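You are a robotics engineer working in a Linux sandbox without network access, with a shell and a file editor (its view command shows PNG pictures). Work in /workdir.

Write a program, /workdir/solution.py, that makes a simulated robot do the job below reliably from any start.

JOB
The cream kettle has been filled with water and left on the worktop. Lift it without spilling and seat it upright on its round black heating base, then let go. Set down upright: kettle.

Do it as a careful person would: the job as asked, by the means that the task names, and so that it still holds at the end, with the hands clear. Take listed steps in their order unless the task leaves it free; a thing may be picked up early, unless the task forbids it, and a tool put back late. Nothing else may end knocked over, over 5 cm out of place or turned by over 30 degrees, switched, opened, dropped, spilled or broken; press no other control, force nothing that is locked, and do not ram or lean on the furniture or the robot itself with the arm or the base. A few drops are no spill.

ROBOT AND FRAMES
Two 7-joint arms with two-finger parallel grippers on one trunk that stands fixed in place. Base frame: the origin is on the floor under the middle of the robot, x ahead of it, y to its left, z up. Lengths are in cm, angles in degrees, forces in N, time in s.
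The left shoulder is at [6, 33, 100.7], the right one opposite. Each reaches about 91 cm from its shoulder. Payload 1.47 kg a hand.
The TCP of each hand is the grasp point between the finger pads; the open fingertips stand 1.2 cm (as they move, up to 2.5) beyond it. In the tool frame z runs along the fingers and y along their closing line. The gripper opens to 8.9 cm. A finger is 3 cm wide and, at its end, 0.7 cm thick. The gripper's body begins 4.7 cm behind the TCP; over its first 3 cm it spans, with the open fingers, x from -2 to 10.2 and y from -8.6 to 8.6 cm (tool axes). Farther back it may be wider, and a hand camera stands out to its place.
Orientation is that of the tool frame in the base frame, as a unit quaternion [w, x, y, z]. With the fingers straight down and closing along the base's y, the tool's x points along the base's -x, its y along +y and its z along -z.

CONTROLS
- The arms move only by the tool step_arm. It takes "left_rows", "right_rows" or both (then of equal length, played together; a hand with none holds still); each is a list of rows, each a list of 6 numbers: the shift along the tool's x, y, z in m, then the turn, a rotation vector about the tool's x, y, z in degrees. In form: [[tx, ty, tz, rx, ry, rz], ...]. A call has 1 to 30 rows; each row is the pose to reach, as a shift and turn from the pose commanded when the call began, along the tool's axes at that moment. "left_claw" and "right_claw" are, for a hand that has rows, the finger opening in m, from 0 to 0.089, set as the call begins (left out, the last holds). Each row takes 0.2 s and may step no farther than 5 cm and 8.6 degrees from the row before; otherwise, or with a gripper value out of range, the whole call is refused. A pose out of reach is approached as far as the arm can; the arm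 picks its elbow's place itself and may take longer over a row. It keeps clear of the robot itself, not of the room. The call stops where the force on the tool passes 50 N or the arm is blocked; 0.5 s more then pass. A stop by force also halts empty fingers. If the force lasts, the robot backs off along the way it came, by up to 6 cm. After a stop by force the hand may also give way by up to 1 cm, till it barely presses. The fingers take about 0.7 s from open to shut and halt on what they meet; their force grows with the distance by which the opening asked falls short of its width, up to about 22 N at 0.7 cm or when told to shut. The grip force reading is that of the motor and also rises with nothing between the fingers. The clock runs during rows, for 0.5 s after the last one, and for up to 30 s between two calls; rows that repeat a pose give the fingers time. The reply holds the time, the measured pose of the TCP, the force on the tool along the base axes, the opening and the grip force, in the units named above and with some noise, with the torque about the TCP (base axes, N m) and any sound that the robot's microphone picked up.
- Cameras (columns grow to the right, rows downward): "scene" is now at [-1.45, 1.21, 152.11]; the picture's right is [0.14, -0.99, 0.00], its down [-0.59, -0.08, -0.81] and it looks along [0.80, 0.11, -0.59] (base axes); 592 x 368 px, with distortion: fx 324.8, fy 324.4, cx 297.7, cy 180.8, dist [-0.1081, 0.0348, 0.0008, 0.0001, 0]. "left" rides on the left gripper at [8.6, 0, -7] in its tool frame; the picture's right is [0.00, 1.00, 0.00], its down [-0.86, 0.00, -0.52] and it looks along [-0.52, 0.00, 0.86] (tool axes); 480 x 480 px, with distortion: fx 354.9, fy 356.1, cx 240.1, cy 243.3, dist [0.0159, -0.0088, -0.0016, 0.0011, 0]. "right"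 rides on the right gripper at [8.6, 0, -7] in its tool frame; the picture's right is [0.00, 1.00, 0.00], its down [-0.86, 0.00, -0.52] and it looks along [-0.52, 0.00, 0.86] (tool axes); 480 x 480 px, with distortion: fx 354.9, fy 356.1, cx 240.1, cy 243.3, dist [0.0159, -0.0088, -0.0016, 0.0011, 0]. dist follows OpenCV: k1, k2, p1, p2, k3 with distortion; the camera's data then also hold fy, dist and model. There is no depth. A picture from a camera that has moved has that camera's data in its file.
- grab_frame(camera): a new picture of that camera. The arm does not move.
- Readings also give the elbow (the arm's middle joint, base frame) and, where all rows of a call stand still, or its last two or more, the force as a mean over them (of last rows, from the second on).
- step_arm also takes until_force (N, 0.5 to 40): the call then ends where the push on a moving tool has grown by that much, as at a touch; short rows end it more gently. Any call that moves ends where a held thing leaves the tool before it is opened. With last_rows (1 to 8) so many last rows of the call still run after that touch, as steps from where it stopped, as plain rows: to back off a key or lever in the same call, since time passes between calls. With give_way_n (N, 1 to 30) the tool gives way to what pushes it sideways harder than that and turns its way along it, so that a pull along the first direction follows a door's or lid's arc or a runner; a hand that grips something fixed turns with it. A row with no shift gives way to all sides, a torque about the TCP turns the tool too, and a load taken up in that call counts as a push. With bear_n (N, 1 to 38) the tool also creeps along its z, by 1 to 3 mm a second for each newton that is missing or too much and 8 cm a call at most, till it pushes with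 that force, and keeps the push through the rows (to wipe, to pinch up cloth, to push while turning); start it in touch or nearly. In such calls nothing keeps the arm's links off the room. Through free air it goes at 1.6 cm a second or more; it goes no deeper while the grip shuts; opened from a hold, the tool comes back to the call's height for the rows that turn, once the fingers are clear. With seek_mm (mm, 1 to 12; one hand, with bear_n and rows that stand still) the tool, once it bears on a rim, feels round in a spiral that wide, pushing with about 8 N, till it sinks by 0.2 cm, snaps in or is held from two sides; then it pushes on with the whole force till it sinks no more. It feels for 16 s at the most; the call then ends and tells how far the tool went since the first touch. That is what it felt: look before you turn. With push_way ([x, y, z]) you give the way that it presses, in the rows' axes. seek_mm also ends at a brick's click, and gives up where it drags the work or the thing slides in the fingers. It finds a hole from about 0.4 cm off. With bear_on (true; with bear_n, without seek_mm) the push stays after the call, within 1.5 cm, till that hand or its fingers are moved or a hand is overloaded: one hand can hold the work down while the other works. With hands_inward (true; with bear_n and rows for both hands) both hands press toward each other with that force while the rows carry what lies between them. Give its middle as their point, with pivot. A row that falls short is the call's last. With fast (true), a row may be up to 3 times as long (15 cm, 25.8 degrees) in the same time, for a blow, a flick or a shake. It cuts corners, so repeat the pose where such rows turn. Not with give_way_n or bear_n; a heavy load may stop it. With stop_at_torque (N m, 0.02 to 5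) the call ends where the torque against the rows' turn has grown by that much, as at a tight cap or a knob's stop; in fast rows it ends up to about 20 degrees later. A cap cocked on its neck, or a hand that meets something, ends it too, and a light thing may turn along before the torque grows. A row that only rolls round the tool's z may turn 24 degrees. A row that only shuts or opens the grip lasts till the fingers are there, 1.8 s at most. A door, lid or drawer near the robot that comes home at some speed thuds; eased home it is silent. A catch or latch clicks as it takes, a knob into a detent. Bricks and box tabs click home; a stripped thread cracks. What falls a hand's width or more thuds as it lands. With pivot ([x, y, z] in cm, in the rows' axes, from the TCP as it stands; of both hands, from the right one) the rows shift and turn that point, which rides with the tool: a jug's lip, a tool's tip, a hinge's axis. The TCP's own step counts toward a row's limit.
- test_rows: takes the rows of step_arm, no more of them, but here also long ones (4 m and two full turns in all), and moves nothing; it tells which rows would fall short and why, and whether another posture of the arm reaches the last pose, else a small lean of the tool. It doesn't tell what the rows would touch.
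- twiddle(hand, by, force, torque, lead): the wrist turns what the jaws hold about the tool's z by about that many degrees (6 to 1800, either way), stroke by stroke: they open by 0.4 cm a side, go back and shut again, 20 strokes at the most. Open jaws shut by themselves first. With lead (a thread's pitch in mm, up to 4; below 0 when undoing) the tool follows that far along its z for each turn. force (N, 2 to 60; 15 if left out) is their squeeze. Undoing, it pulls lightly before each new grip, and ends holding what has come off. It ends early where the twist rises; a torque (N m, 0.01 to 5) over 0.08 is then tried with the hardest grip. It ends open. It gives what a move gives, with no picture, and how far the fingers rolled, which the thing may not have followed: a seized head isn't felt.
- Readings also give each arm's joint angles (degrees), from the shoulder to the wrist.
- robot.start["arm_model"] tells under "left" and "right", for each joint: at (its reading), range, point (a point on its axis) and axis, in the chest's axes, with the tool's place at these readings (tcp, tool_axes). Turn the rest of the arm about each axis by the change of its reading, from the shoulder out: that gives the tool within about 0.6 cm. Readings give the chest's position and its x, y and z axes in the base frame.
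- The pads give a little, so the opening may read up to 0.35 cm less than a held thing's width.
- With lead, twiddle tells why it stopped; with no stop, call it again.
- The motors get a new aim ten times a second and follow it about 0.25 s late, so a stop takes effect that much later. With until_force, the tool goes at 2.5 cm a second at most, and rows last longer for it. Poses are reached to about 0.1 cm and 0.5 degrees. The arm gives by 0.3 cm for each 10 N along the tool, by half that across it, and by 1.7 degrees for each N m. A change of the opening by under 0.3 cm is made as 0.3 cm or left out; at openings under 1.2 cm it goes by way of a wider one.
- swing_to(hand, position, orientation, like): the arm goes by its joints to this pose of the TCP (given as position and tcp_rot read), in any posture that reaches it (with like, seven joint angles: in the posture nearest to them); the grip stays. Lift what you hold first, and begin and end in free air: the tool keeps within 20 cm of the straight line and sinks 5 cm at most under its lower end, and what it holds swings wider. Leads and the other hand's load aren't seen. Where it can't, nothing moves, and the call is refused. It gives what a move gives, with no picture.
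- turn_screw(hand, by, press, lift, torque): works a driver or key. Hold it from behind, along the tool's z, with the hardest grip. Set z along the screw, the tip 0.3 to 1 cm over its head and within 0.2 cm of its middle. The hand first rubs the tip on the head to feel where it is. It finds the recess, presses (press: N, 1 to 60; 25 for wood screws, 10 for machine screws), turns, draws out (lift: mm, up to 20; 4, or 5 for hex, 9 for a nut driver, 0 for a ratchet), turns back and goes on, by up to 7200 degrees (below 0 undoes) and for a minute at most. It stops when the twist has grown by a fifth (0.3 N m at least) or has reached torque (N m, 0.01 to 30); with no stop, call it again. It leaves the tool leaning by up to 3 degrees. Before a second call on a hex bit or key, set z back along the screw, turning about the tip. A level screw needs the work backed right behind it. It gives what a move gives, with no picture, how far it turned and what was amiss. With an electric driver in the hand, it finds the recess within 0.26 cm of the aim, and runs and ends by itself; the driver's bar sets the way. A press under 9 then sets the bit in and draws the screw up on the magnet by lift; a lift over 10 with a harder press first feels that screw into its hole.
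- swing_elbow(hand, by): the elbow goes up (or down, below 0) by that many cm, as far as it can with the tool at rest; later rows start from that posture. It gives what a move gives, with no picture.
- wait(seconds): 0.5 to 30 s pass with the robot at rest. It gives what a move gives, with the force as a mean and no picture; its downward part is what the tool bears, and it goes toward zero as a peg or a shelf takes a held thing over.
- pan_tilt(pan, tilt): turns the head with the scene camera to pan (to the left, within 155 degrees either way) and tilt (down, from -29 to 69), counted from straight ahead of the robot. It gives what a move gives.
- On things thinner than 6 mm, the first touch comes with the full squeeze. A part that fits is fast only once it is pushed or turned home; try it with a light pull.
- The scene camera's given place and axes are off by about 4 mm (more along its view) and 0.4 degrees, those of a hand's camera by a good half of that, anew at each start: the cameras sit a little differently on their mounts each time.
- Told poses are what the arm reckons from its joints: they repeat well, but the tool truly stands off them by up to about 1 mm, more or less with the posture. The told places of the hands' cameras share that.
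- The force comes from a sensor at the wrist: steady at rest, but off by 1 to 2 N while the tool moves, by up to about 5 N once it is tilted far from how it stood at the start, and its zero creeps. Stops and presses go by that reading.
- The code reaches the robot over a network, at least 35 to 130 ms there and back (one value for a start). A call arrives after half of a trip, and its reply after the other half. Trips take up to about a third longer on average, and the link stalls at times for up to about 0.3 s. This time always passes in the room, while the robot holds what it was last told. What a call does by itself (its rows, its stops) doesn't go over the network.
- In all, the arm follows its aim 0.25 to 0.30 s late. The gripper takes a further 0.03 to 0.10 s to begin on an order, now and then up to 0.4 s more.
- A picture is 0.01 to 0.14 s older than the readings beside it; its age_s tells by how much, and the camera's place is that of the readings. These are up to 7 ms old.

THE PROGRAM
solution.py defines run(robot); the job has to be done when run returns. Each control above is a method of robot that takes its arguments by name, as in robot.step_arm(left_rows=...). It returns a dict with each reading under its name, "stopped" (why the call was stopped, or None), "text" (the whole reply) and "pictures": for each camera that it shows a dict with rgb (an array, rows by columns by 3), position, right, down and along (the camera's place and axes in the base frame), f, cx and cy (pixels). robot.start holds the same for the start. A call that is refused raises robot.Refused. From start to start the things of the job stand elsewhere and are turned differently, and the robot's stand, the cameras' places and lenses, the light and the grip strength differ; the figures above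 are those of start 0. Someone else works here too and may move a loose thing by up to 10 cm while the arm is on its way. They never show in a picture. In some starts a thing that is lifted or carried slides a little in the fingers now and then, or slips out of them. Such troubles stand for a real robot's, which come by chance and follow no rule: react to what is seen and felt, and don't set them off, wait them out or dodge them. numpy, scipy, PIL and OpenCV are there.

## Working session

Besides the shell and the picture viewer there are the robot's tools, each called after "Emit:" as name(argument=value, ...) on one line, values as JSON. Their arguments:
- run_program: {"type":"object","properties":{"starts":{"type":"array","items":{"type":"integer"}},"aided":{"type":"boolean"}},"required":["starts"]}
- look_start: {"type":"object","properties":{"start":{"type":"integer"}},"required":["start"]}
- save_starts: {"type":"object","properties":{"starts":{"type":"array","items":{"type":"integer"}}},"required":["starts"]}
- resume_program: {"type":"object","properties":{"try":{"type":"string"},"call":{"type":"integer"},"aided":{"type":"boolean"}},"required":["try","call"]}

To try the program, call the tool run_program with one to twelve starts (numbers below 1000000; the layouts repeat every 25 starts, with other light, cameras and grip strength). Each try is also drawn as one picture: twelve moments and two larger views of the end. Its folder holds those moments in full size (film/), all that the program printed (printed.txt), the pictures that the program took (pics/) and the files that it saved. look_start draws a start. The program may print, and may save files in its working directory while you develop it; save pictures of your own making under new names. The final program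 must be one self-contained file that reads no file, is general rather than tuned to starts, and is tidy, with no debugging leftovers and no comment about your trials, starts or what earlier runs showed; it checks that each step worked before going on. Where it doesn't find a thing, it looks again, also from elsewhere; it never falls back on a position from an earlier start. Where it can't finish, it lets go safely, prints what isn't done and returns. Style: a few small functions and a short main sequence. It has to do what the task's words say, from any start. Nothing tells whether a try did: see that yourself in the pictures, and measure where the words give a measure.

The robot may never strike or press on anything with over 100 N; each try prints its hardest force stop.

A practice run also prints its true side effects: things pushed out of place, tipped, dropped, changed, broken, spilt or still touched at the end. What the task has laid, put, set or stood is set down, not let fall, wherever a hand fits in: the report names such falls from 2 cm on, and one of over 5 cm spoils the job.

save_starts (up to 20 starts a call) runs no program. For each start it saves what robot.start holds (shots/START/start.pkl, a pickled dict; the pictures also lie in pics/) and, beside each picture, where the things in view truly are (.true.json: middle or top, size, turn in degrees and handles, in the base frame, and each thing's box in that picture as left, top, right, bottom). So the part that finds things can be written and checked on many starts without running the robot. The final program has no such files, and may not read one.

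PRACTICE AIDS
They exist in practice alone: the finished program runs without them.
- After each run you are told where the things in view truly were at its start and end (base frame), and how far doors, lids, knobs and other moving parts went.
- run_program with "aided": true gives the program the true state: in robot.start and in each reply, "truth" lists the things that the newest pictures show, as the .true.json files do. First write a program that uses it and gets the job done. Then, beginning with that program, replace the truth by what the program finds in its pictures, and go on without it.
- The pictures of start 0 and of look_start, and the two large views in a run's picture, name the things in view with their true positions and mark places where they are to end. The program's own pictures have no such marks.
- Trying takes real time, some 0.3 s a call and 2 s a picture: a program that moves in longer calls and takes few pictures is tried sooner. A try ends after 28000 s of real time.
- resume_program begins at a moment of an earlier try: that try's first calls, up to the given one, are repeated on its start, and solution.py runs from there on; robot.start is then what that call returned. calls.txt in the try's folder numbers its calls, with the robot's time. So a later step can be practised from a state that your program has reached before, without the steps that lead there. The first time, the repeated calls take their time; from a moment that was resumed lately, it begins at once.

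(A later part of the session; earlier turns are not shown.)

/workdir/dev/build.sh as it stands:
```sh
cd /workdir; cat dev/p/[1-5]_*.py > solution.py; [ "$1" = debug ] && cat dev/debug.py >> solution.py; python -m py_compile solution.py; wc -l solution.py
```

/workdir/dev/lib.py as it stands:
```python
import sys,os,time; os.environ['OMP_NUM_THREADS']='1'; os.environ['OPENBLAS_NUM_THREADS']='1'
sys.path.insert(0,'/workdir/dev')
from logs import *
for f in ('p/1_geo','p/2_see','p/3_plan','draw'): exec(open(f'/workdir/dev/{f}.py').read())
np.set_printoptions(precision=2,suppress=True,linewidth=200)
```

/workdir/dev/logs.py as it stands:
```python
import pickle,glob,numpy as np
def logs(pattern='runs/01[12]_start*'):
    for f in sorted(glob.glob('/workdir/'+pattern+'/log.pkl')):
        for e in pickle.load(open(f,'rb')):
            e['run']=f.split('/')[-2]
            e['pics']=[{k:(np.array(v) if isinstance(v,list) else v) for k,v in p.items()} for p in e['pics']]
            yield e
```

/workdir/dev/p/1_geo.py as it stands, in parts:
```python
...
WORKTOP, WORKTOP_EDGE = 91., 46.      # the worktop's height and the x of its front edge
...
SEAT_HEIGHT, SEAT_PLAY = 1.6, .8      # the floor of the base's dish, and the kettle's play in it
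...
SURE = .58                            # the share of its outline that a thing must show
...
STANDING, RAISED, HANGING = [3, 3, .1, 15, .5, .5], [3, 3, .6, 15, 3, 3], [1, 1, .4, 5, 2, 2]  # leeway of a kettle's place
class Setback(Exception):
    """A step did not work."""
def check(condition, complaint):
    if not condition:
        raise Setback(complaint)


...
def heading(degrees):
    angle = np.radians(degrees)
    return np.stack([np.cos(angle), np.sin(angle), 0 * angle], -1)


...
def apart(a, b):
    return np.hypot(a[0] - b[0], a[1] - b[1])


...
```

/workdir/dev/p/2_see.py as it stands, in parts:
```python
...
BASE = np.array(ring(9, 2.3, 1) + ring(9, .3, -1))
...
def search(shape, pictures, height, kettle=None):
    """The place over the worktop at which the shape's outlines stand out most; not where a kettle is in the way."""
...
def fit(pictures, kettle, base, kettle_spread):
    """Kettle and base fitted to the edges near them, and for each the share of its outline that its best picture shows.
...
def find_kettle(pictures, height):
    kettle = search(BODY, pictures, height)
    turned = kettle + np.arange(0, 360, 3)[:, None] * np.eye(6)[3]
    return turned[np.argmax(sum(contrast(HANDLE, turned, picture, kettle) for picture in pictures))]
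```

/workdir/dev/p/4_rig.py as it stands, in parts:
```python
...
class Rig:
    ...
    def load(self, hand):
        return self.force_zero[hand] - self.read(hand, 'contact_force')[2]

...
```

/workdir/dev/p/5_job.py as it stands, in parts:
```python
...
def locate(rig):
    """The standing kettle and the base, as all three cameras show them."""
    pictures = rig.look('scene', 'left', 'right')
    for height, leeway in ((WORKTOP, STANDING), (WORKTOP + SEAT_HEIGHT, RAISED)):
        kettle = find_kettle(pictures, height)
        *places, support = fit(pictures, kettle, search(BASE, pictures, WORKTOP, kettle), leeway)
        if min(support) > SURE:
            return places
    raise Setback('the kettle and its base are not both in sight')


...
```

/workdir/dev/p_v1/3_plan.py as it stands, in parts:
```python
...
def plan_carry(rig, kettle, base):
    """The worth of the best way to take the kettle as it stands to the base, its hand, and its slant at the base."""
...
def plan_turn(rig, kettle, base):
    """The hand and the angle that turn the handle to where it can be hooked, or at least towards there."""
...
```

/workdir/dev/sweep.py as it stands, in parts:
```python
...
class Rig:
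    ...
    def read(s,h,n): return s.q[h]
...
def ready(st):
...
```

```bash
cat /tmp/bash_jobs.1000/95d387018e87/stdout /tmp/bash_jobs.1000/95d387018e87/stderr | cut -c1-400
```

```text
2
worktop 116
 hyp 0 kettle [0.78 0.81 0.89 0.93 0.96] base [0.8  0.92 0.98 1.   1.  ]
 hyp 1 kettle [0.49 0.78 0.89 0.93 0.96] base [0.8  0.92 0.98 1.   1.  ]
  diff 018_start54 survey/locate (array([ 65.35,  15.04,  90.97, 120.8 ,  -0.04,  -0.1 ]), array([67.95, 14.91, 91.06,  0.  , -0.09,  0.01]), [np.float64(0.9262295081967213), np.float64(0.3333333333333333)]) (array([ 65.46,  15.01,  91.  , 120.98,  -0.02,  -0.1 ]), array([ 87.45, -16.74,  90.95,   0.  ,  -0.01,   0.16]), [np.float64(0.9262295081967213), np.float64(0.9333333333333333)])
raised 130
 hyp 0 kettle [0.28 0.5  0.71 0.91 0.93] base [0.1  0.15 0.28 0.69 1.  ]
 hyp 1 kettle [0.78 0.8  0.9  0.95 1.  ] base [0.6  0.66 0.89 0.97 0.97]
  diff 017_start38 fetch/seat/locate (array([ 86.4 ,  -8.31,  92.77, 140.53,  -0.74,  -0.56]), array([86.28, -8.16, 91.01, -0.  ,  0.02,  0.05]), [np.float64(0.9047619047619048), np.float64(0.8157894736842105)]) (array([ 88.58,  -7.67,  91.05, 152.99,  -0.07,   0.27]), array([100.75,  26.81,  91.04,  -0.  ,   0.1 ,  -0.16]), [np.float64(0.5853658536585366), np.float64(0.6222222222222222)])
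  diff 018_start54 fetch/seat/locate (array([ 87.5 , -17.04,  92.53, 128.95,  -0.26,   0.1 ]), array([ 87.53, -16.78,  90.98,   0.  ,   0.02,  -0.01]), [np.float64(0.9365079365079365), np.float64(0.8648648648648649)]) (array([ 89.24, -15.62,  91.04, 142.82,   0.03,   0.16]), array([106.37,  16.55,  91.  ,   0.  ,   0.1 ,  -0.22]), [np.float64(0.6504065040650406), np.float64(0.675)])
  diff 020_start113 fetch/seat/locate (array([ 86.72,  -8.06,  92.58, 132.28,  -0.31,   0.09]), array([86.44, -8.08, 90.98, -0.  ,  0.17,  0.01]), [np.float64(0.9206349206349206), np.float64(0.8421052631578947)]) (array([ 87.26,  -7.84,  91.16, 134.44,   0.25,   0.38]), array([102.45,  28.07,  90.99,  -0.  ,   0.35,  -0.26]), [np.float64(0.7235772357723578), np.float64(0.7)])
  diff 021_start143 fetch/seat/locate (array([ 98.94,  -4.98,  92.45, 214.18,  -0.02,   0.22]), array([98.64, -4.94, 90.98,  0.  ,  0.08,  0.02]), [np.float64(0.8461538461538461), np.float64(0.9230769230769231)]) (array([ 99.37,  -5.32,  91.16, 212.34,  -0.06,   0.38]), array([ 66.79, -27.16,  90.98,   0.  ,  -0.09,  -0.05]), [np.float64(0.7166666666666667), np.float64(0.6)])
  diff 021_start144 locate (array([ 98.49,  -3.79,  91.11, 207.08,   0.04,   0.27]), array([99.87, 27.94, 91.  , -0.  , -0.05, -0.05]), [np.float64(0.9166666666666666), np.float64(0.28125)]) (array([ 98.09,  -3.62,  92.5 , 207.41,   0.15,  -0.23]), array([98.11, -4.05, 90.97, -0.  ,  0.08, -0.05]), [np.float64(0.9333333333333333), np.float64(0.9210526315789473)])

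real	9m53.150s
user	14m29.692s
sys	2m13.555s
```

```bash
cd /workdir; cat > /tmp/u.py <<'E'
import sys; sys.path.insert(0,'/workdir/dev')
from lib import *
R=pickle.load(open('/tmp/R.pkl','rb'))
W=[x for x in R if 'survey' in x[1] and x[2][0][2]<91.8]; S=[x for x in R if not('survey' in x[1] and x[2][0][2]<91.8)]
for n,sel in (('work',W),('raised',S)):
    print(n,'z under hyp1',np.percentile([x[3][1][0][2] for x in sel],[0,5,50,95,100]),'apart',np.percentile([apart(*x[3][1][:2]) for x in sel],[0,5,50,95,100]))
    print(' sum diff',np.percentile([sum(x[3][1][2])-sum(x[3][0][2]) for x in sel],[0,5,50,95,100]))
    print(' low base',sorted((round(x[3][1][2][1],2),x[0],x[1]) for x in sel)[:10])
print(sorted((round(x[3][0][2][1],2),x[0],x[1],x[3][0][1][:2].round()) for x in S)[-12:])
E
python3 /tmp/u.py
```

```text
work z under hyp1 [90.92 91.04 91.16 91.32 91.34] apart [16.94 32.11 43.53 50.67 52.03]
 sum diff [-0.42 -0.03  0.    0.03  0.04]
 low base [(np.float64(0.8), '021_start138', 'survey/survey/locate'), (np.float64(0.88), '021_start138', 'survey/survey/locate'), (np.float64(0.9), '018_start54', 'survey/locate'), (np.float64(0.9), '021_start129', 'survey/survey/locate'), (np.float64(0.92), '017_start38', 'survey/locate'), (np.float64(0.92), '018_start54', 'survey/locate'), (np.float64(0.92), '018_start54', 'survey/locate'), (np.float64(0.92), '018_start54', 'survey/locate'), (np.float64(0.92), '018_start54', 'survey/locate'), (np.float64(0.92), '018_start58', 'survey/locate')]
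raised z under hyp1 [92.36 92.42 92.63 93.29 93.38] apart [0.02 0.07 0.24 1.43 3.02]
 sum diff [-0.14  0.39  0.7   1.05  1.27]
 low base [(np.float64(0.6), '021_start130', 'survey/survey/locate'), (np.float64(0.6), '021_start130', 'survey/survey/locate'), (np.float64(0.6), '021_start130', 'survey/survey/locate'), (np.float64(0.6), '021_start130', 'survey/survey/locate'), (np.float64(0.6), '021_start130', 'survey/survey/locate'), (np.float64(0.6), '021_start130', 'survey/survey/locate'), (np.float64(0.66), '018_start59', 'fetch/seat/locate'), (np.float64(0.66), '021_start135', 'fetch/seat/locate'), (np.float64(0.68), '019_start89', 'fetch/seat/locate'), (np.float64(0.74), '016_start10', 'fetch/seat/locate')]Traceback (most recent call last):
  File "/tmp/u.py", line 9, in <module>
    print(sorted((round(x[3][0][2][1],2),x[0],x[1],x[3][0][1][:2].round()) for x in S)[-12:])
          ~~~~~~^^^^^^^^^^^^^^^^^^^^^^^^^^^^^^^^^^^^^^^^^^^^^^^^^^^^^^^^^^^^^^^^^^^^^^
ValueError: The truth value of an array with more than one element is ambiguous. Use a.any() or a.all()
```

```bash
cd /workdir; python3 - <<'E'
def sub(f,a,b):
    s=open(f).read(); assert s.count(a)==1,(f,a,s.count(a)); open(f,'w').write(s.replace(a,b))
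f='dev/p/5_job.py'
sub(f,"""    for height, leeway in ((WORKTOP, STANDING), (WORKTOP + SEAT_HEIGHT, RAISED)):
        kettle = find_kettle(pictures, height)
        *places, support = fit(pictures, kettle, search(BASE, pictures, WORKTOP, kettle), leeway)
        if min(support) > SURE:
            return places
    raise Setback('the kettle and its base are not both in sight')
""","""    for height, leeway in ((WORKTOP + SEAT_HEIGHT, RAISED), (WORKTOP, STANDING)):
        kettle = find_kettle(pictures, height)
        kettle, base, support = fit(pictures, kettle, search(BASE, pictures, WORKTOP, kettle), leeway)
        if kettle[2] > WORKTOP + SEAT_HEIGHT / 2:
            break
    check(min(support) > SURE, 'the kettle and its base are not both in sight')
    return kettle, base
""")
E
cat > dev/sweep6.py <<'E'
import sys,os; os.environ['OMP_NUM_THREADS']='1'; os.environ['OPENBLAS_NUM_THREADS']='1'; sys.path.insert(0,'/workdir/dev')
from sweep import *
LAY={0:(64,36,243,99,1),1:(62,32,293,96,-6),2:(65,29,78,98,0),3:(56,22,38,98,5),4:(66,15,200,88,-17),5:(58,12,322,98,-5),6:(59,8,18,90,-17),7:(66,-11,260,93,-21),8:(60,19,274,81,-8),9:(64,40,217,98,5),10:(62,22,185,98,5),11:(60,17,313,98,0),12:(60,27,244,98,0),13:(61,24,87,86,-8),14:(57,27,58,98,5),15:(60,38,215,98,5),16:(59,28,240,98,0),17:(59,3,13,88,-13),18:(57,16,295,98,-5),19:(63,12,269,98,-5)}
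rig=ready(st)
for l,v in LAY.items():
    res=[]
    for d in (0,60,120,180,240,300):
        k=np.array([*(np.array(v[:2])+9*heading(d)[:2]),91,v[2],0,0.]); b=np.array([*v[3:],91,0,0,0.]); s=''; turning=False
        k[0]=max(k[0],54)
        for _ in range(4):
            w,h,sl=plan_carry(rig,k,b); turning=w<(.3 if turning else .55)
            if not turning: s+='ok'; break
            try: h,a=plan_turn(rig,k,b); k[3]+=a; s+=f'{h[0]}{a:.0f},'
            except Setback as e: s+='FAIL:'+str(e)[7:12]
            if 'FAIL' in s and w<.3: break
        res.append(f'({k[0]:.0f},{k[1]:.0f}){s}')
    print(l,v[2],*res,flush=True)
E
nohup python3 dev/sweep6.py > /tmp/sweep6.txt 2>&1 &
sh dev/build.sh debug
```

```text
685 solution.py
```

Emit:
run_program(starts=[1003,2007,3012,4019,5008,6014,7001,8010,9017,10005,11009,12015])

```text
start 1003: the program ran to its end; ended at 124 s after 60 calls; force stops 0; side effects: none; picture: runs/022_start1003/film.png
truly, at the start (base frame, cm): kettle middle [58.5, 23.5, 100.8], turned 38.0 degrees; kettle base middle [98.1, 4.6, 92.1], turned -108.0 degrees; kettle lid middle [56.2, 21.9, 110.9], turned to -0.0 degrees (shut 0.0, open 82.0)
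truly, at the end (base frame, cm): kettle middle [95.9, 6.4, 102.4], turned 144.0 degrees; kettle base middle [98.1, 4.6, 92.1], turned -108.0 degrees; kettle lid middle [98.1, 4.7, 112.5], turned to -0.0 degrees (shut 0.0, open 82.0); kettle base plug middle [107.8, 15.0, 107.0], turned -90.0 degrees
truly, parts that move: kettle lid turns from 0 (shut) to 82 (open) degrees: -0 at the start, -0 to -0 on the way, -0 at the end; kettle switch turns from 0 (shut) to 14 (open) degrees: -0 at the start, -0 to -0 on the way, 0 at the end
Done: the kettle stands on its base.

start 2007: the program ran to its end; ended at 74 s after 42 calls; force stops 0; side effects: none; picture: runs/022_start2007/film.png
truly, at the start (base frame, cm): kettle middle [65.0, -13.9, 100.8], turned -101.0 degrees; kettle base middle [93.2, -21.5, 92.1], turned 0.0 degrees; kettle lid middle [65.6, -11.1, 110.9], turned to -0.0 degrees (shut 0.0, open 82.0); kettle switch middle [55.1, -14.4, 93.2], turned to -0.0 degrees (shut 0.0, open 14.0)
truly, at the end (base frame, cm): kettle middle [90.5, -22.5, 102.4], turned -160.0 degrees; kettle base middle [93.2, -21.5, 92.1], turned 0.0 degrees; folded tea towel middle [93.0, 23.0, 91.8], turned -84.0 degrees; kettle lid middle [93.2, -21.6, 112.5], turned to -0.0 degrees (shut 0.0, open 82.0); kettle switch middle [85.0, -14.2, 94.8], turned to 0.0 degrees (shut 0.0, open 14.0); kettle base cord middle [101.2, -1.4, 95.6]; kettle base plug middle [112.8, 5.0, 107.0], turned -90.0 degrees
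truly, parts that move: kettle lid turns from 0 (shut) to 82 (open) degrees: -0 at the start, -0 to -0 on the way, -0 at the end; kettle switch turns from 0 (shut) to 14 (open) degrees: -0 at the start, -0 to -0 on the way, 0 at the end
Done: the kettle stands on its base.

start 3012: the program ran to its end; ended at 73 s after 42 calls; force stops 0; side effects: none; picture: runs/022_start3012/film.png
truly, at the start (base frame, cm): kettle middle [59.1, 23.6, 100.8], turned -116.0 degrees; kettle base middle [98.2, -0.4, 92.1], turned -133.0 degrees; kettle lid middle [60.4, 26.1, 110.9], turned to -0.0 degrees (shut 0.0, open 82.0); kettle switch middle [49.4, 25.7, 93.2], turned to -0.0 degrees (shut 0.0, open 14.0)
truly, at the end (base frame, cm): kettle middle [96.0, -2.0, 102.4], turned -149.0 degrees; kettle base middle [98.2, -0.4, 92.1], turned -133.0 degrees; folded tea towel middle [88.0, 28.0, 91.8], turned -84.0 degrees; kettle switch middle [89.0, 5.0, 94.8], turned to 0.0 degrees (shut 0.0, open 14.0); washing-up liquid middle [99.0, 43.0, 102.2], turned -75.0 degrees; kettle lid middle [98.4, -0.6, 112.5], turned to -0.0 degrees (shut 0.0, open 82.0); kettle base plug middle [107.8, 10.0, 107.0], turned -90.0 degrees
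truly, parts that move: kettle lid turns from 0 (shut) to 82 (open) degrees: -0 at the start, -0 to -0 on the way, -0 at the end; kettle switch turns from 0 (shut) to 14 (open) degrees: -0 at the start, -0 to -0 on the way, 0 at the end
Done: the kettle stands on its base.

start 4019: the program ran to its end; ended at 74 s after 42 calls; force stops 0; side effects: none; picture: runs/022_start4019/film.png
truly, at the start (base frame, cm): kettle middle [63.4, 8.7, 100.8], turned -92.0 degrees; kettle base middle [98.2, -5.4, 92.1], turned 26.0 degrees; kettle lid middle [63.5, 11.5, 110.9], turned to -0.0 degrees (shut 0.0, open 82.0); kettle switch middle [53.7, 6.6, 93.2], turned to -0.0 degrees (shut 0.0, open 14.0)
truly, at the end (base frame, cm): kettle middle [95.7, -6.9, 102.4], turned -151.0 degrees; kettle base middle [98.2, -5.4, 92.1], turned 26.0 degrees; folded tea towel middle [88.0, 23.0, 91.8], turned -84.0 degrees; washing-up liquid middle [99.0, 38.0, 102.2], turned -75.0 degrees; kettle switch middle [88.9, 0.4, 94.8], turned to 0.0 degrees (shut 0.0, open 14.0); kettle base cord middle [97.9, 7.4, 96.4]; kettle lid middle [98.2, -5.6, 112.5], turned to -0.0 degrees (shut 0.0, open 82.0); kettle base plug middle [107.8, 5.0, 107.0], turned -90.0 degrees
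truly, parts that move: kettle lid turns from 0 (shut) to 82 (open) degrees: -0 at the start, -0 to -0 on the way, -0 at the end; kettle switch turns from 0 (shut) to 14 (open) degrees: -0 at the start, -0 to -0 on the way, 0 at the end
Done: the kettle stands on its base.

start 5008: the program ran to its end; ended at 76 s after 44 calls; force stops 0; side effects: none; picture: runs/022_start5008/film.png
truly, at the start (base frame, cm): kettle middle [60.2, 15.1, 100.8], turned -86.0 degrees; kettle base middle [80.7, -7.8, 92.1], turned -94.0 degrees; kettle lid middle [60.1, 17.9, 110.9], turned to -0.0 degrees (shut 0.0, open 82.0); kettle switch middle [50.7, 12.1, 93.2], turned to -0.0 degrees (shut 0.0, open 14.0)
truly, at the end (base frame, cm): kettle middle [78.9, -9.7, 102.4], turned -135.0 degrees; kettle base middle [80.7, -7.8, 92.1], turned -94.0 degrees; kettle lid middle [80.9, -7.7, 112.5], turned to -0.0 degrees (shut 0.0, open 82.0); kettle switch middle [70.4, -4.5, 94.8], turned to 0.0 degrees (shut 0.0, open 14.0); folded tea towel middle [88.0, 28.0, 91.8], turned -84.0 degrees
truly, parts that move: kettle lid turns from 0 (shut) to 82 (open) degrees: -0 at the start, -0 to -0 on the way, -0 at the end; kettle switch turns from 0 (shut) to 14 (open) degrees: -0 at the start, -0 to -0 on the way, 0 at the end
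Done: the kettle stands on its base.

start 6014: the program ran to its end; ended at 124 s after 59 calls; force stops 0; side effects: none; picture: runs/022_start6014/film.png
truly, at the start (base frame, cm): kettle middle [59.0, 29.9, 100.8], turned 58.0 degrees; kettle base middle [98.2, 4.6, 92.1], turned -64.0 degrees; kettle lid middle [57.4, 27.5, 110.9], turned to -0.0 degrees (shut 0.0, open 82.0)
truly, at the end (base frame, cm): kettle middle [95.3, 6.1, 102.4], turned 151.0 degrees; kettle base middle [98.2, 4.6, 92.1], turned -63.0 degrees; kettle lid middle [97.8, 4.7, 112.5], turned to -0.0 degrees (shut 0.0, open 82.0)
truly, parts that move: kettle lid turns from 0 (shut) to 82 (open) degrees: -0 at the start, -0 to -0 on the way, -0 at the end; kettle switch turns from 0 (shut) to 14 (open) degrees: -0 at the start, -0 to -0 on the way, 0 at the end
Done: the kettle stands on its base.

start 7001: the program ran to its end; ended at 124 s after 62 calls; force stops 0; side effects: none; picture: runs/022_start7001/film.png
truly, at the start (base frame, cm): kettle middle [63.3, 28.6, 100.8], turned -67.0 degrees; kettle base middle [96.6, -6.3, 92.7], turned 143.0 degrees
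truly, at the end (base frame, cm): kettle middle [95.1, -9.2, 102.9], turned -144.0 degrees; kettle base middle [96.8, -6.4, 92.8], turned 142.0 degrees; folded tea towel middle [88.0, 23.0, 91.8], turned -84.0 degrees; washing-up liquid middle [99.0, 38.0, 102.2], turned -75.0 degrees; kettle lid middle [97.9, -8.3, 113.0], turned to -0.0 degrees (shut 0.0, open 82.0); kettle switch middle [87.2, -2.3, 96.1], turned to 0.0 degrees (shut 0.0, open 14.0); kettle base plug middle [107.8, 5.0, 107.0], turned -90.0 degrees; kettle base cord middle [100.3, -1.7, 94.1]
truly, parts that move: kettle lid turns from 0 (shut) to 82 (open) degrees: -0 at the start, -0 to -0 on the way, -0 at the end; kettle switch turns from 0 (shut) to 14 (open) degrees: -0 at the start, -0 to -0 on the way, 0 at the end
Done: the kettle stands on its base.

start 8010: the program ran to its end; ended at 126 s after 59 calls; force stops 0; side effects: none; picture: runs/022_start8010/film.png
truly, at the start (base frame, cm): kettle middle [59.3, 21.0, 100.8], turned -175.0 degrees; kettle base middle [98.2, 4.6, 92.1], turned 41.0 degrees; kettle lid middle [62.1, 21.2, 110.9], turned to -0.0 degrees (shut 0.0, open 82.0); kettle switch middle [56.0, 30.4, 93.2], turned to -0.0 degrees (shut 0.0, open 14.0)
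truly, at the end (base frame, cm): kettle middle [96.0, 6.2, 102.4], turned 151.0 degrees; kettle base middle [98.3, 4.6, 92.1], turned 41.0 degrees; kettle lid middle [98.5, 4.8, 112.5], turned to -0.0 degrees (shut 0.0, open 82.0); kettle base cord middle [96.7, 15.6, 97.1]
truly, parts that move: kettle lid turns from 0 (shut) to 82 (open) degrees: -0 at the start, -0 to -0 on the way, -0 at the end; kettle switch turns from 0 (shut) to 14 (open) degrees: -0 at the start, -0 to -0 on the way, 0 at the end
Done: the kettle stands on its base.

start 9017: the program ran to its end; ended at 130 s after 60 calls; force stops 0; side effects: none; picture: runs/022_start9017/film.png
truly, at the start (base frame, cm): kettle middle [62.1, 3.7, 100.8], turned 13.0 degrees; kettle base middle [88.0, -12.9, 92.1], turned -4.0 degrees; kettle lid middle [59.3, 3.1, 110.9], turned to -0.0 degrees (shut 0.0, open 82.0); kettle switch middle [66.6, -5.1, 93.2], turned to -0.0 degrees (shut 0.0, open 14.0)
truly, at the end (base frame, cm): kettle middle [86.0, -10.7, 102.4], turned 132.0 degrees; kettle base middle [88.0, -12.9, 92.1], turned -4.0 degrees; kettle lid middle [87.8, -12.8, 112.5], turned to -0.0 degrees (shut 0.0, open 82.0)
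truly, parts that move: kettle lid turns from 0 (shut) to 82 (open) degrees: -0 at the start, -0 to -0 on the way, -0 at the end; kettle switch turns from 0 (shut) to 14 (open) degrees: -0 at the start, -0 to -0 on the way, 0 at the end
Done: the kettle stands on its base.

start 10005: the program ran to its end; ended at 129 s after 60 calls; force stops 0; side effects: none; picture: runs/022_start10005/film.png
truly, at the start (base frame, cm): kettle middle [60.5, 10.1, 100.8], turned -38.0 degrees; kettle base middle [98.2, -5.4, 92.1], turned 2.0 degrees; kettle lid middle [58.3, 11.8, 110.9], turned to -0.0 degrees (shut 0.0, open 82.0); kettle switch middle [56.5, 1.0, 93.2], turned to -0.0 degrees (shut 0.0, open 14.0)
truly, at the end (base frame, cm): kettle middle [97.0, -6.7, 102.4], turned -158.0 degrees; kettle base middle [99.4, -5.5, 92.1], turned 3.0 degrees; folded tea towel middle [88.0, 23.0, 91.8], turned -84.0 degrees; washing-up liquid middle [99.0, 38.0, 102.2], turned -75.0 degrees; kettle switch middle [91.2, 1.3, 94.8], turned to 0.0 degrees (shut 0.0, open 14.0); kettle lid middle [99.6, -5.8, 112.5], turned to -0.0 degrees (shut 0.0, open 82.0); kettle base cord middle [100.9, 8.9, 95.4]; kettle base plug middle [107.8, 5.0, 107.0], turned -90.0 degrees
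truly, parts that move: kettle lid turns from 0 (shut) to 82 (open) degrees: -0 at the start, -0 to -0 on the way, -0 at the end; kettle switch turns from 0 (shut) to 14 (open) degrees: -0 at the start, -0 to -0 on the way, 0 at the end
Done: the kettle stands on its base.

start 11009: the program ran to its end; ended at 135 s after 61 calls; force stops 0; side effects: none; picture: runs/022_start11009/film.png
truly, at the start (base frame, cm): kettle middle [61.8, 37.7, 100.8], turned -143.0 degrees; kettle base middle [98.2, 4.6, 92.1], turned -139.0 degrees; kettle switch middle [54.1, 44.0, 93.2], turned to -0.0 degrees (shut 0.0, open 14.0)
truly, at the end (base frame, cm): kettle middle [96.1, 5.9, 102.4], turned 151.0 degrees; kettle base middle [98.4, 4.6, 92.1], turned -139.0 degrees; kettle lid middle [98.5, 4.5, 112.5], turned to -0.0 degrees (shut 0.0, open 82.0)
truly, parts that move: kettle switch turns from 0 (shut) to 14 (open) degrees: -0 at the start, -0 to -0 on the way, 0 at the end; kettle lid turns from 0 (shut) to 82 (open) degrees: -0 at the start, -0 to -0 on the way, -0 at the end
Done: the kettle stands on its base.

start 12015: the program ran to its end; ended at 134 s after 60 calls; force stops 0; side effects: none; picture: runs/022_start12015/film.png
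truly, at the start (base frame, cm): kettle middle [57.2, 35.8, 100.8], turned -145.0 degrees; kettle base middle [98.2, 4.6, 92.1], turned 32.0 degrees; kettle switch middle [49.7, 42.3, 93.2], turned to -0.0 degrees (shut 0.0, open 14.0); kettle lid middle [59.5, 37.4, 110.9], turned to -0.0 degrees (shut 0.0, open 82.0)
truly, at the end (base frame, cm): kettle middle [95.7, 6.2, 102.4], turned 151.0 degrees; kettle base middle [98.2, 4.6, 92.1], turned 32.0 degrees; kettle lid middle [98.1, 4.8, 112.5], turned to -0.0 degrees (shut 0.0, open 82.0); kettle base cord middle [97.3, 16.7, 96.7]
truly, parts that move: kettle switch turns from 0 (shut) to 14 (open) degrees: -0 at the start, -0 to -0 on the way, 0 at the end; kettle lid turns from 0 (shut) to 82 (open) degrees: -0 at the start, -0 to -0 on the way, -0 at the end
Done: the kettle stands on its base.
```

```bash
cd /workdir; python3 dev/brief.py 022 | sed -E 's/S k[^S]*S k/S k/'; grep -A32 "fetch/hook/grip" runs/022_start10005/trace.txt | cut -c1-200; cat /tmp/sweep6.txt
```

```text
022_start1003 L3 124.2s gap 1.29-1.29 | S k(56,22,37) b(98,5)[0.92, 1.0] P-infl-7 Tl60 S k(54,22,84) b(98,5)[0.89, 1.0] S k(54,22,84) b(98,5)[0.86, 1.0] P0.85l-20 !!REFUSED swing_to was refused: it found no way there; nothing moved seat[0.15, -0.14, 1.65] t0 END[0.14, -0.13, 1.66] t0
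022_start2007 L7 73.8s gap 1.25-1.25 | S k(65,-11,260) b(93,-22)[0.79, 0.93] P0.98r12 seat[0.17, 0.06, 1.54] t1 END[0.23, 0.03, 1.52] t0
022_start3012 L12 73.0s gap 1.27-1.33 | S k(60,26,244) b(98,-0)[0.88, 1.0] P0.70r12 !!STOP fetch/carry/reach_out/movestopped in row 7 (right hand): the arm was blocked; the comm seat[0.28, -0.03, 1.7] t0 END[0.3, -0.07, 1.73] t0
022_start4019 L19 73.7s gap 1.25-1.25 | S k(64,12,269) b(98,-6)[0.84, 0.95] P0.81r12 seat[0.16, 0.09, 1.67] t1 END[0.18, -0.01, 1.63] t0
022_start5008 L8 75.6s gap 1.41-1.63 | S k(60,19,274) b(81,-7)[0.9, 0.93] P0.97r20 seat[0.45, 0.1, 2.03] t4 END[0.23, 0.2, 1.56] t0
022_start6014 L14 123.9s gap 1.28-1.28 | S k(57,27,58) b(98,5)[0.89, 0.98] P-infl-7 Tl60 S k(56,26,104) b(98,5)[0.88, 0.98] S k(56,26,103) b(98,5)[0.86, 0.98] P0.86l-12 seat[-0.12, -0.09, 1.73] t1 END[-0.2, -0.04, 1.63] t0
022_start7001 L1 123.4s gap 1.28-1.31 | S k(62,32,293) b(97,-6)[0.86, 1.0] P-infr20 Tl-30 S k(60,32,279) b(97,-6)[0.91, 1.0] S k(60,32,279) b(97,-6)[0.9, 1.0] P0.95r20 !!REFUSED swing_to was refused: it found no way there; nothing moved seat[0.78, -0.14, 2.23] t0 END[0.11, -0.44, 1.85] t5
022_start8010 L10 125.8s gap 1.25-1.25 | S k(62,22,185) b(98,5)[0.91, 0.97] P-infl-7 Tl-60 S k(62,21,122) b(98,5)[0.93, 0.98] S k(62,21,122) b(98,5)[0.93, 0.98] P0.83l-12 seat[0.18, -0.04, 1.64] t1 END[0.29, -0.02, 1.67] t0
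022_start9017 L17 129.8s gap 1.27-1.33 | S k(59,3,13) b(88,-12)[0.9, 0.93] P-infr20 Tl90 S k(58,3,92) b(88,-12)[0.91, 0.93] S k(58,3,92) b(88,-12)[0.89, 0.93] P0.97l-20 seat[-0.01, -0.13, 1.64] t1 END[0.02, -0.17, 1.54] t0
022_start10005 L5 128.2s gap 1.6-1.63 | S k(58,12,322) b(98,-5)[0.84, 1.0] P-infr20 Tl-60 S k(56,12,277) b(98,-5)[0.88, 1.0] S k(56,12,277) b(98,-5)[0.88, 1.0] P0.84r12 seat[0.5, -0.11, 1.83] t3 END[0.47, -0.12, 1.57] t0
022_start11009 L9 134.2s gap 1.33-1.33 | S k(64,40,217) b(98,5)[0.91, 1.0] P-infl-7 Tl-90 S k(64,40,125) b(98,5)[0.88, 1.0] S k(64,40,125) b(98,5)[0.88, 1.0] P0.81l-12 seat[0.16, -0.25, 1.78] t1 END[0.13, -0.2, 1.81] t0
022_start12015 L15 133.2s gap 1.27-1.27 | S k(60,38,215) b(98,5)[0.9, 0.98] P-98.40l-7 Tl-90 S k(59,37,120) b(98,5)[0.84, 0.98] S k(59,37,120) b(98,4)[0.84, 0.98] P0.83l-12 seat[0.1, -0.13, 1.66] t1 END[0.07, 0.01, 1.59] t0
93.0 fetch/hook/grip right p=[56.9, 3.0, 105.8] hd=97 F=[-0.5, 2.5, -0.3] load=0.2 gap=1.28 q=[33, 29, -26, 103, 106, 99, -128] fk=0.04 
95.4 fetch/carry/move right p=[57.0, 2.9, 110.0] hd=97 F=[-0.4, 0.4, -13.9] load=13.8 gap=1.6 q=[33, 26, -25, 102, 105, 97, -124] fk=0.04 
97.7 fetch/carry/move right p=[62.2, -0.7, 110.1] hd=83 F=[-0.2, 0.4, -13.8] load=13.7 gap=1.6 q=[32, 24, -26, 105, 112, 88, -126] fk=0.11 
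99.3 fetch/carry/move right p=[67.6, -3.9, 111.0] hd=69 F=[-0.3, 0.3, -13.8] load=13.7 gap=1.6 q=[32, 23, -26, 104, 119, 77, -127] fk=0.08 
101.6 fetch/carry/move right p=[73.2, -6.6, 113.1] hd=56 F=[-0.3, 0.1, -13.7] load=13.6 gap=1.63 q=[34, 24, -29, 99, 127, 64, -127] fk=0.12 
103.8 fetch/carry/move right p=[79.0, -8.8, 114.1] hd=43 F=[0.0, 0.4, -13.5] load=13.4 gap=1.63 q=[34, 29, -29, 90, 138, 50, -130] fk=0.11 
105.4 fetch/carry/move right p=[85.2, -10.8, 114.1] hd=29 F=[-0.3, 0.4, -13.6] load=13.5 gap=1.63 q=[35, 40, -32, 73, 151, 35, -132] fk=0.09 
108.8 fetch/carry/watch_base/move left p=[72.3, 22.9, 118.0] hd=-48 F=[0.2, 0.0, -2.1] load=1.0 gap=6.0 q=[17, 10, -23, 102, 103, 56, -113] fk=0.12 
   SEE fetch/carry/watch_base k [92.6, -7.6, 98.9, 204.4, -1.3, 3.9] b [98.3, -5.1, 91.0] sup [0.75, 0.9] off [-5.77, -2.58, 7.85]
112.1 fetch/carry/reach_out/move right p=[91.1, -8.3, 109.0] hd=29 F=[-0.3, -0.2, -11.7] load=11.6 gap=1.63 q=[28, 61, -31, 45, 153, 28, -126] fk=0.10 
115.4 fetch/seat/set_down/shift/move right p=[91.0, -8.1, 108.0] hd=29 F=[-0.1, 0.3, -8.0] load=7.9 gap=1.6 q=[28, 61, -30, 48, 158, 32, -133] fk=0.11 stopped in row 14 (right hand): the force on the 
116.3 fetch/seat/set_down/shift/move right p=[91.0, -8.2, 108.0] hd=29 F=[-2.7, -0.6, -4.9] load=4.8 gap=1.6 q=[28, 61, -30, 48, 158, 32, -133] fk=0.04 
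117.1 fetch/seat/set_down/shift/move right p=[90.9, -8.2, 107.9] hd=29 F=[-4.1, -1.3, -2.8] load=2.7 gap=1.56 q=[28, 61, -30, 48, 159, 32, -133] fk=0.08 
   SEE fetch/seat/locate k [98.9, -5.1, 92.8, 201.9, -0.6, 2.9] b [98.4, -5.0, 91.0] sup [0.82, 0.89] off [0.5, -0.11, 1.83]
122.9 fetch/let_go/grip right p=[91.0, -8.2, 107.3] hd=29 F=[-0.3, 0.1, 0.3] load=-0.4 gap=6.0 q=[28, 62, -30, 48, 161, 34, -135] fk=0.07 
125.6 fetch/let_go/shift/move right p=[83.2, -12.5, 105.9] hd=29 F=[-0.3, 0.1, 0.4] load=-0.5 gap=6.0 q=[35, 40, -31, 87, 159, 48, -144] fk=0.09 
128.2 fetch/rise/shift/move right p=[67.8, -16.6, 130.0] hd=29 F=[-0.5, 0.4, 0.2] load=-0.3 gap=6.0 q=[44, -4, -29, 102, 135, 20, -138] fk=0.04 
   SEE locate k [99.7, -5.4, 92.6, 201.9, 0.0, -0.1] b [99.2, -5.2, 91.0] sup [0.93, 0.92] off [0.47, -0.12, 1.57]
0 243 (73,36)ok (68,44)l-105,ok (60,44)l-105,ok (55,36)l-120,ok (60,28)ok (68,28)ok
1 293 (71,32)l-45,ok (66,40)l-45,ok (58,40)l-30,ok (54,32)l-30,ok (58,24)r-30,ok (66,24)l-45,ok
```

```bash
sleep 570; cat /tmp/sweep6.txt
```

```text
0 243 (73,36)ok (68,44)l-105,ok (60,44)l-105,ok (55,36)l-120,ok (60,28)ok (68,28)ok
1 293 (71,32)l-45,ok (66,40)l-45,ok (58,40)l-30,ok (54,32)l-30,ok (58,24)r-30,ok (66,24)l-45,ok
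2 78 (74,29)l60,ok (70,37)l60,ok (60,37)l45,ok (56,29)l30,ok (60,21)l30,ok (70,21)l45,ok
3 38 (65,22)l75,ok (60,30)l75,ok (54,30)l75,ok (54,22)l60,ok (54,14)l60,ok (60,14)l60,ok
4 200 (75,15)l45,ok (70,23)l45,ok (62,23)l60,ok (57,15)l60,ok (62,7)l60,ok (70,7)l45,ok
5 322 (67,12)l-60,ok (62,20)l-60,ok (54,20)l-45,ok (54,12)l-45,ok (54,4)l-45,ok (62,4)l-60,ok
6 18 (68,8)l-120,ok (64,16)l-120,ok (54,16)l-105,ok (54,8)l-105,ok (54,0)l-105,ok (64,0)l-120,ok
7 260 (75,-11)ok (70,-3)ok (62,-3)ok (57,-11)ok (62,-19)ok (70,-19)ok
8 274 (69,19)ok (64,27)ok (56,27)ok (54,19)ok (56,11)ok (64,11)ok
9 217 (73,40)l-75,ok (68,48)l-60,ok (60,48)l-75,ok (55,40)l-90,ok (60,32)l-90,ok (68,32)l-90,ok
10 185 (71,22)l-60,ok (66,30)l-60,ok (58,30)l-60,ok (54,22)l-75,ok (58,14)r-75,ok (66,14)l-60,ok
11 313 (69,17)l-60,ok (64,25)l-60,ok (56,25)l-45,ok (54,17)l-45,ok (56,9)l-45,ok (64,9)l-60,ok
12 244 (69,27)ok (64,35)ok (56,35)l-120,ok (54,27)l30,ok (56,19)ok (64,19)ok
13 87 (70,24)l30,ok (66,32)l30,ok (56,32)l30,ok (54,24)ok (56,16)ok (66,16)l30,ok
14 58 (66,27)l60,ok (62,35)l60,ok (54,35)l60,ok (54,27)l60,ok (54,19)l45,ok (62,19)l45,ok
15 215 (69,38)l-75,ok (64,46)l-75,ok (56,46)l-75,ok (54,38)l-90,ok (56,30)l-90,ok (64,30)l-90,ok
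16 240 (68,28)ok (64,36)l15,ok (54,36)l30,ok (54,28)l30,ok (54,20)l30,ok (64,20)ok
```

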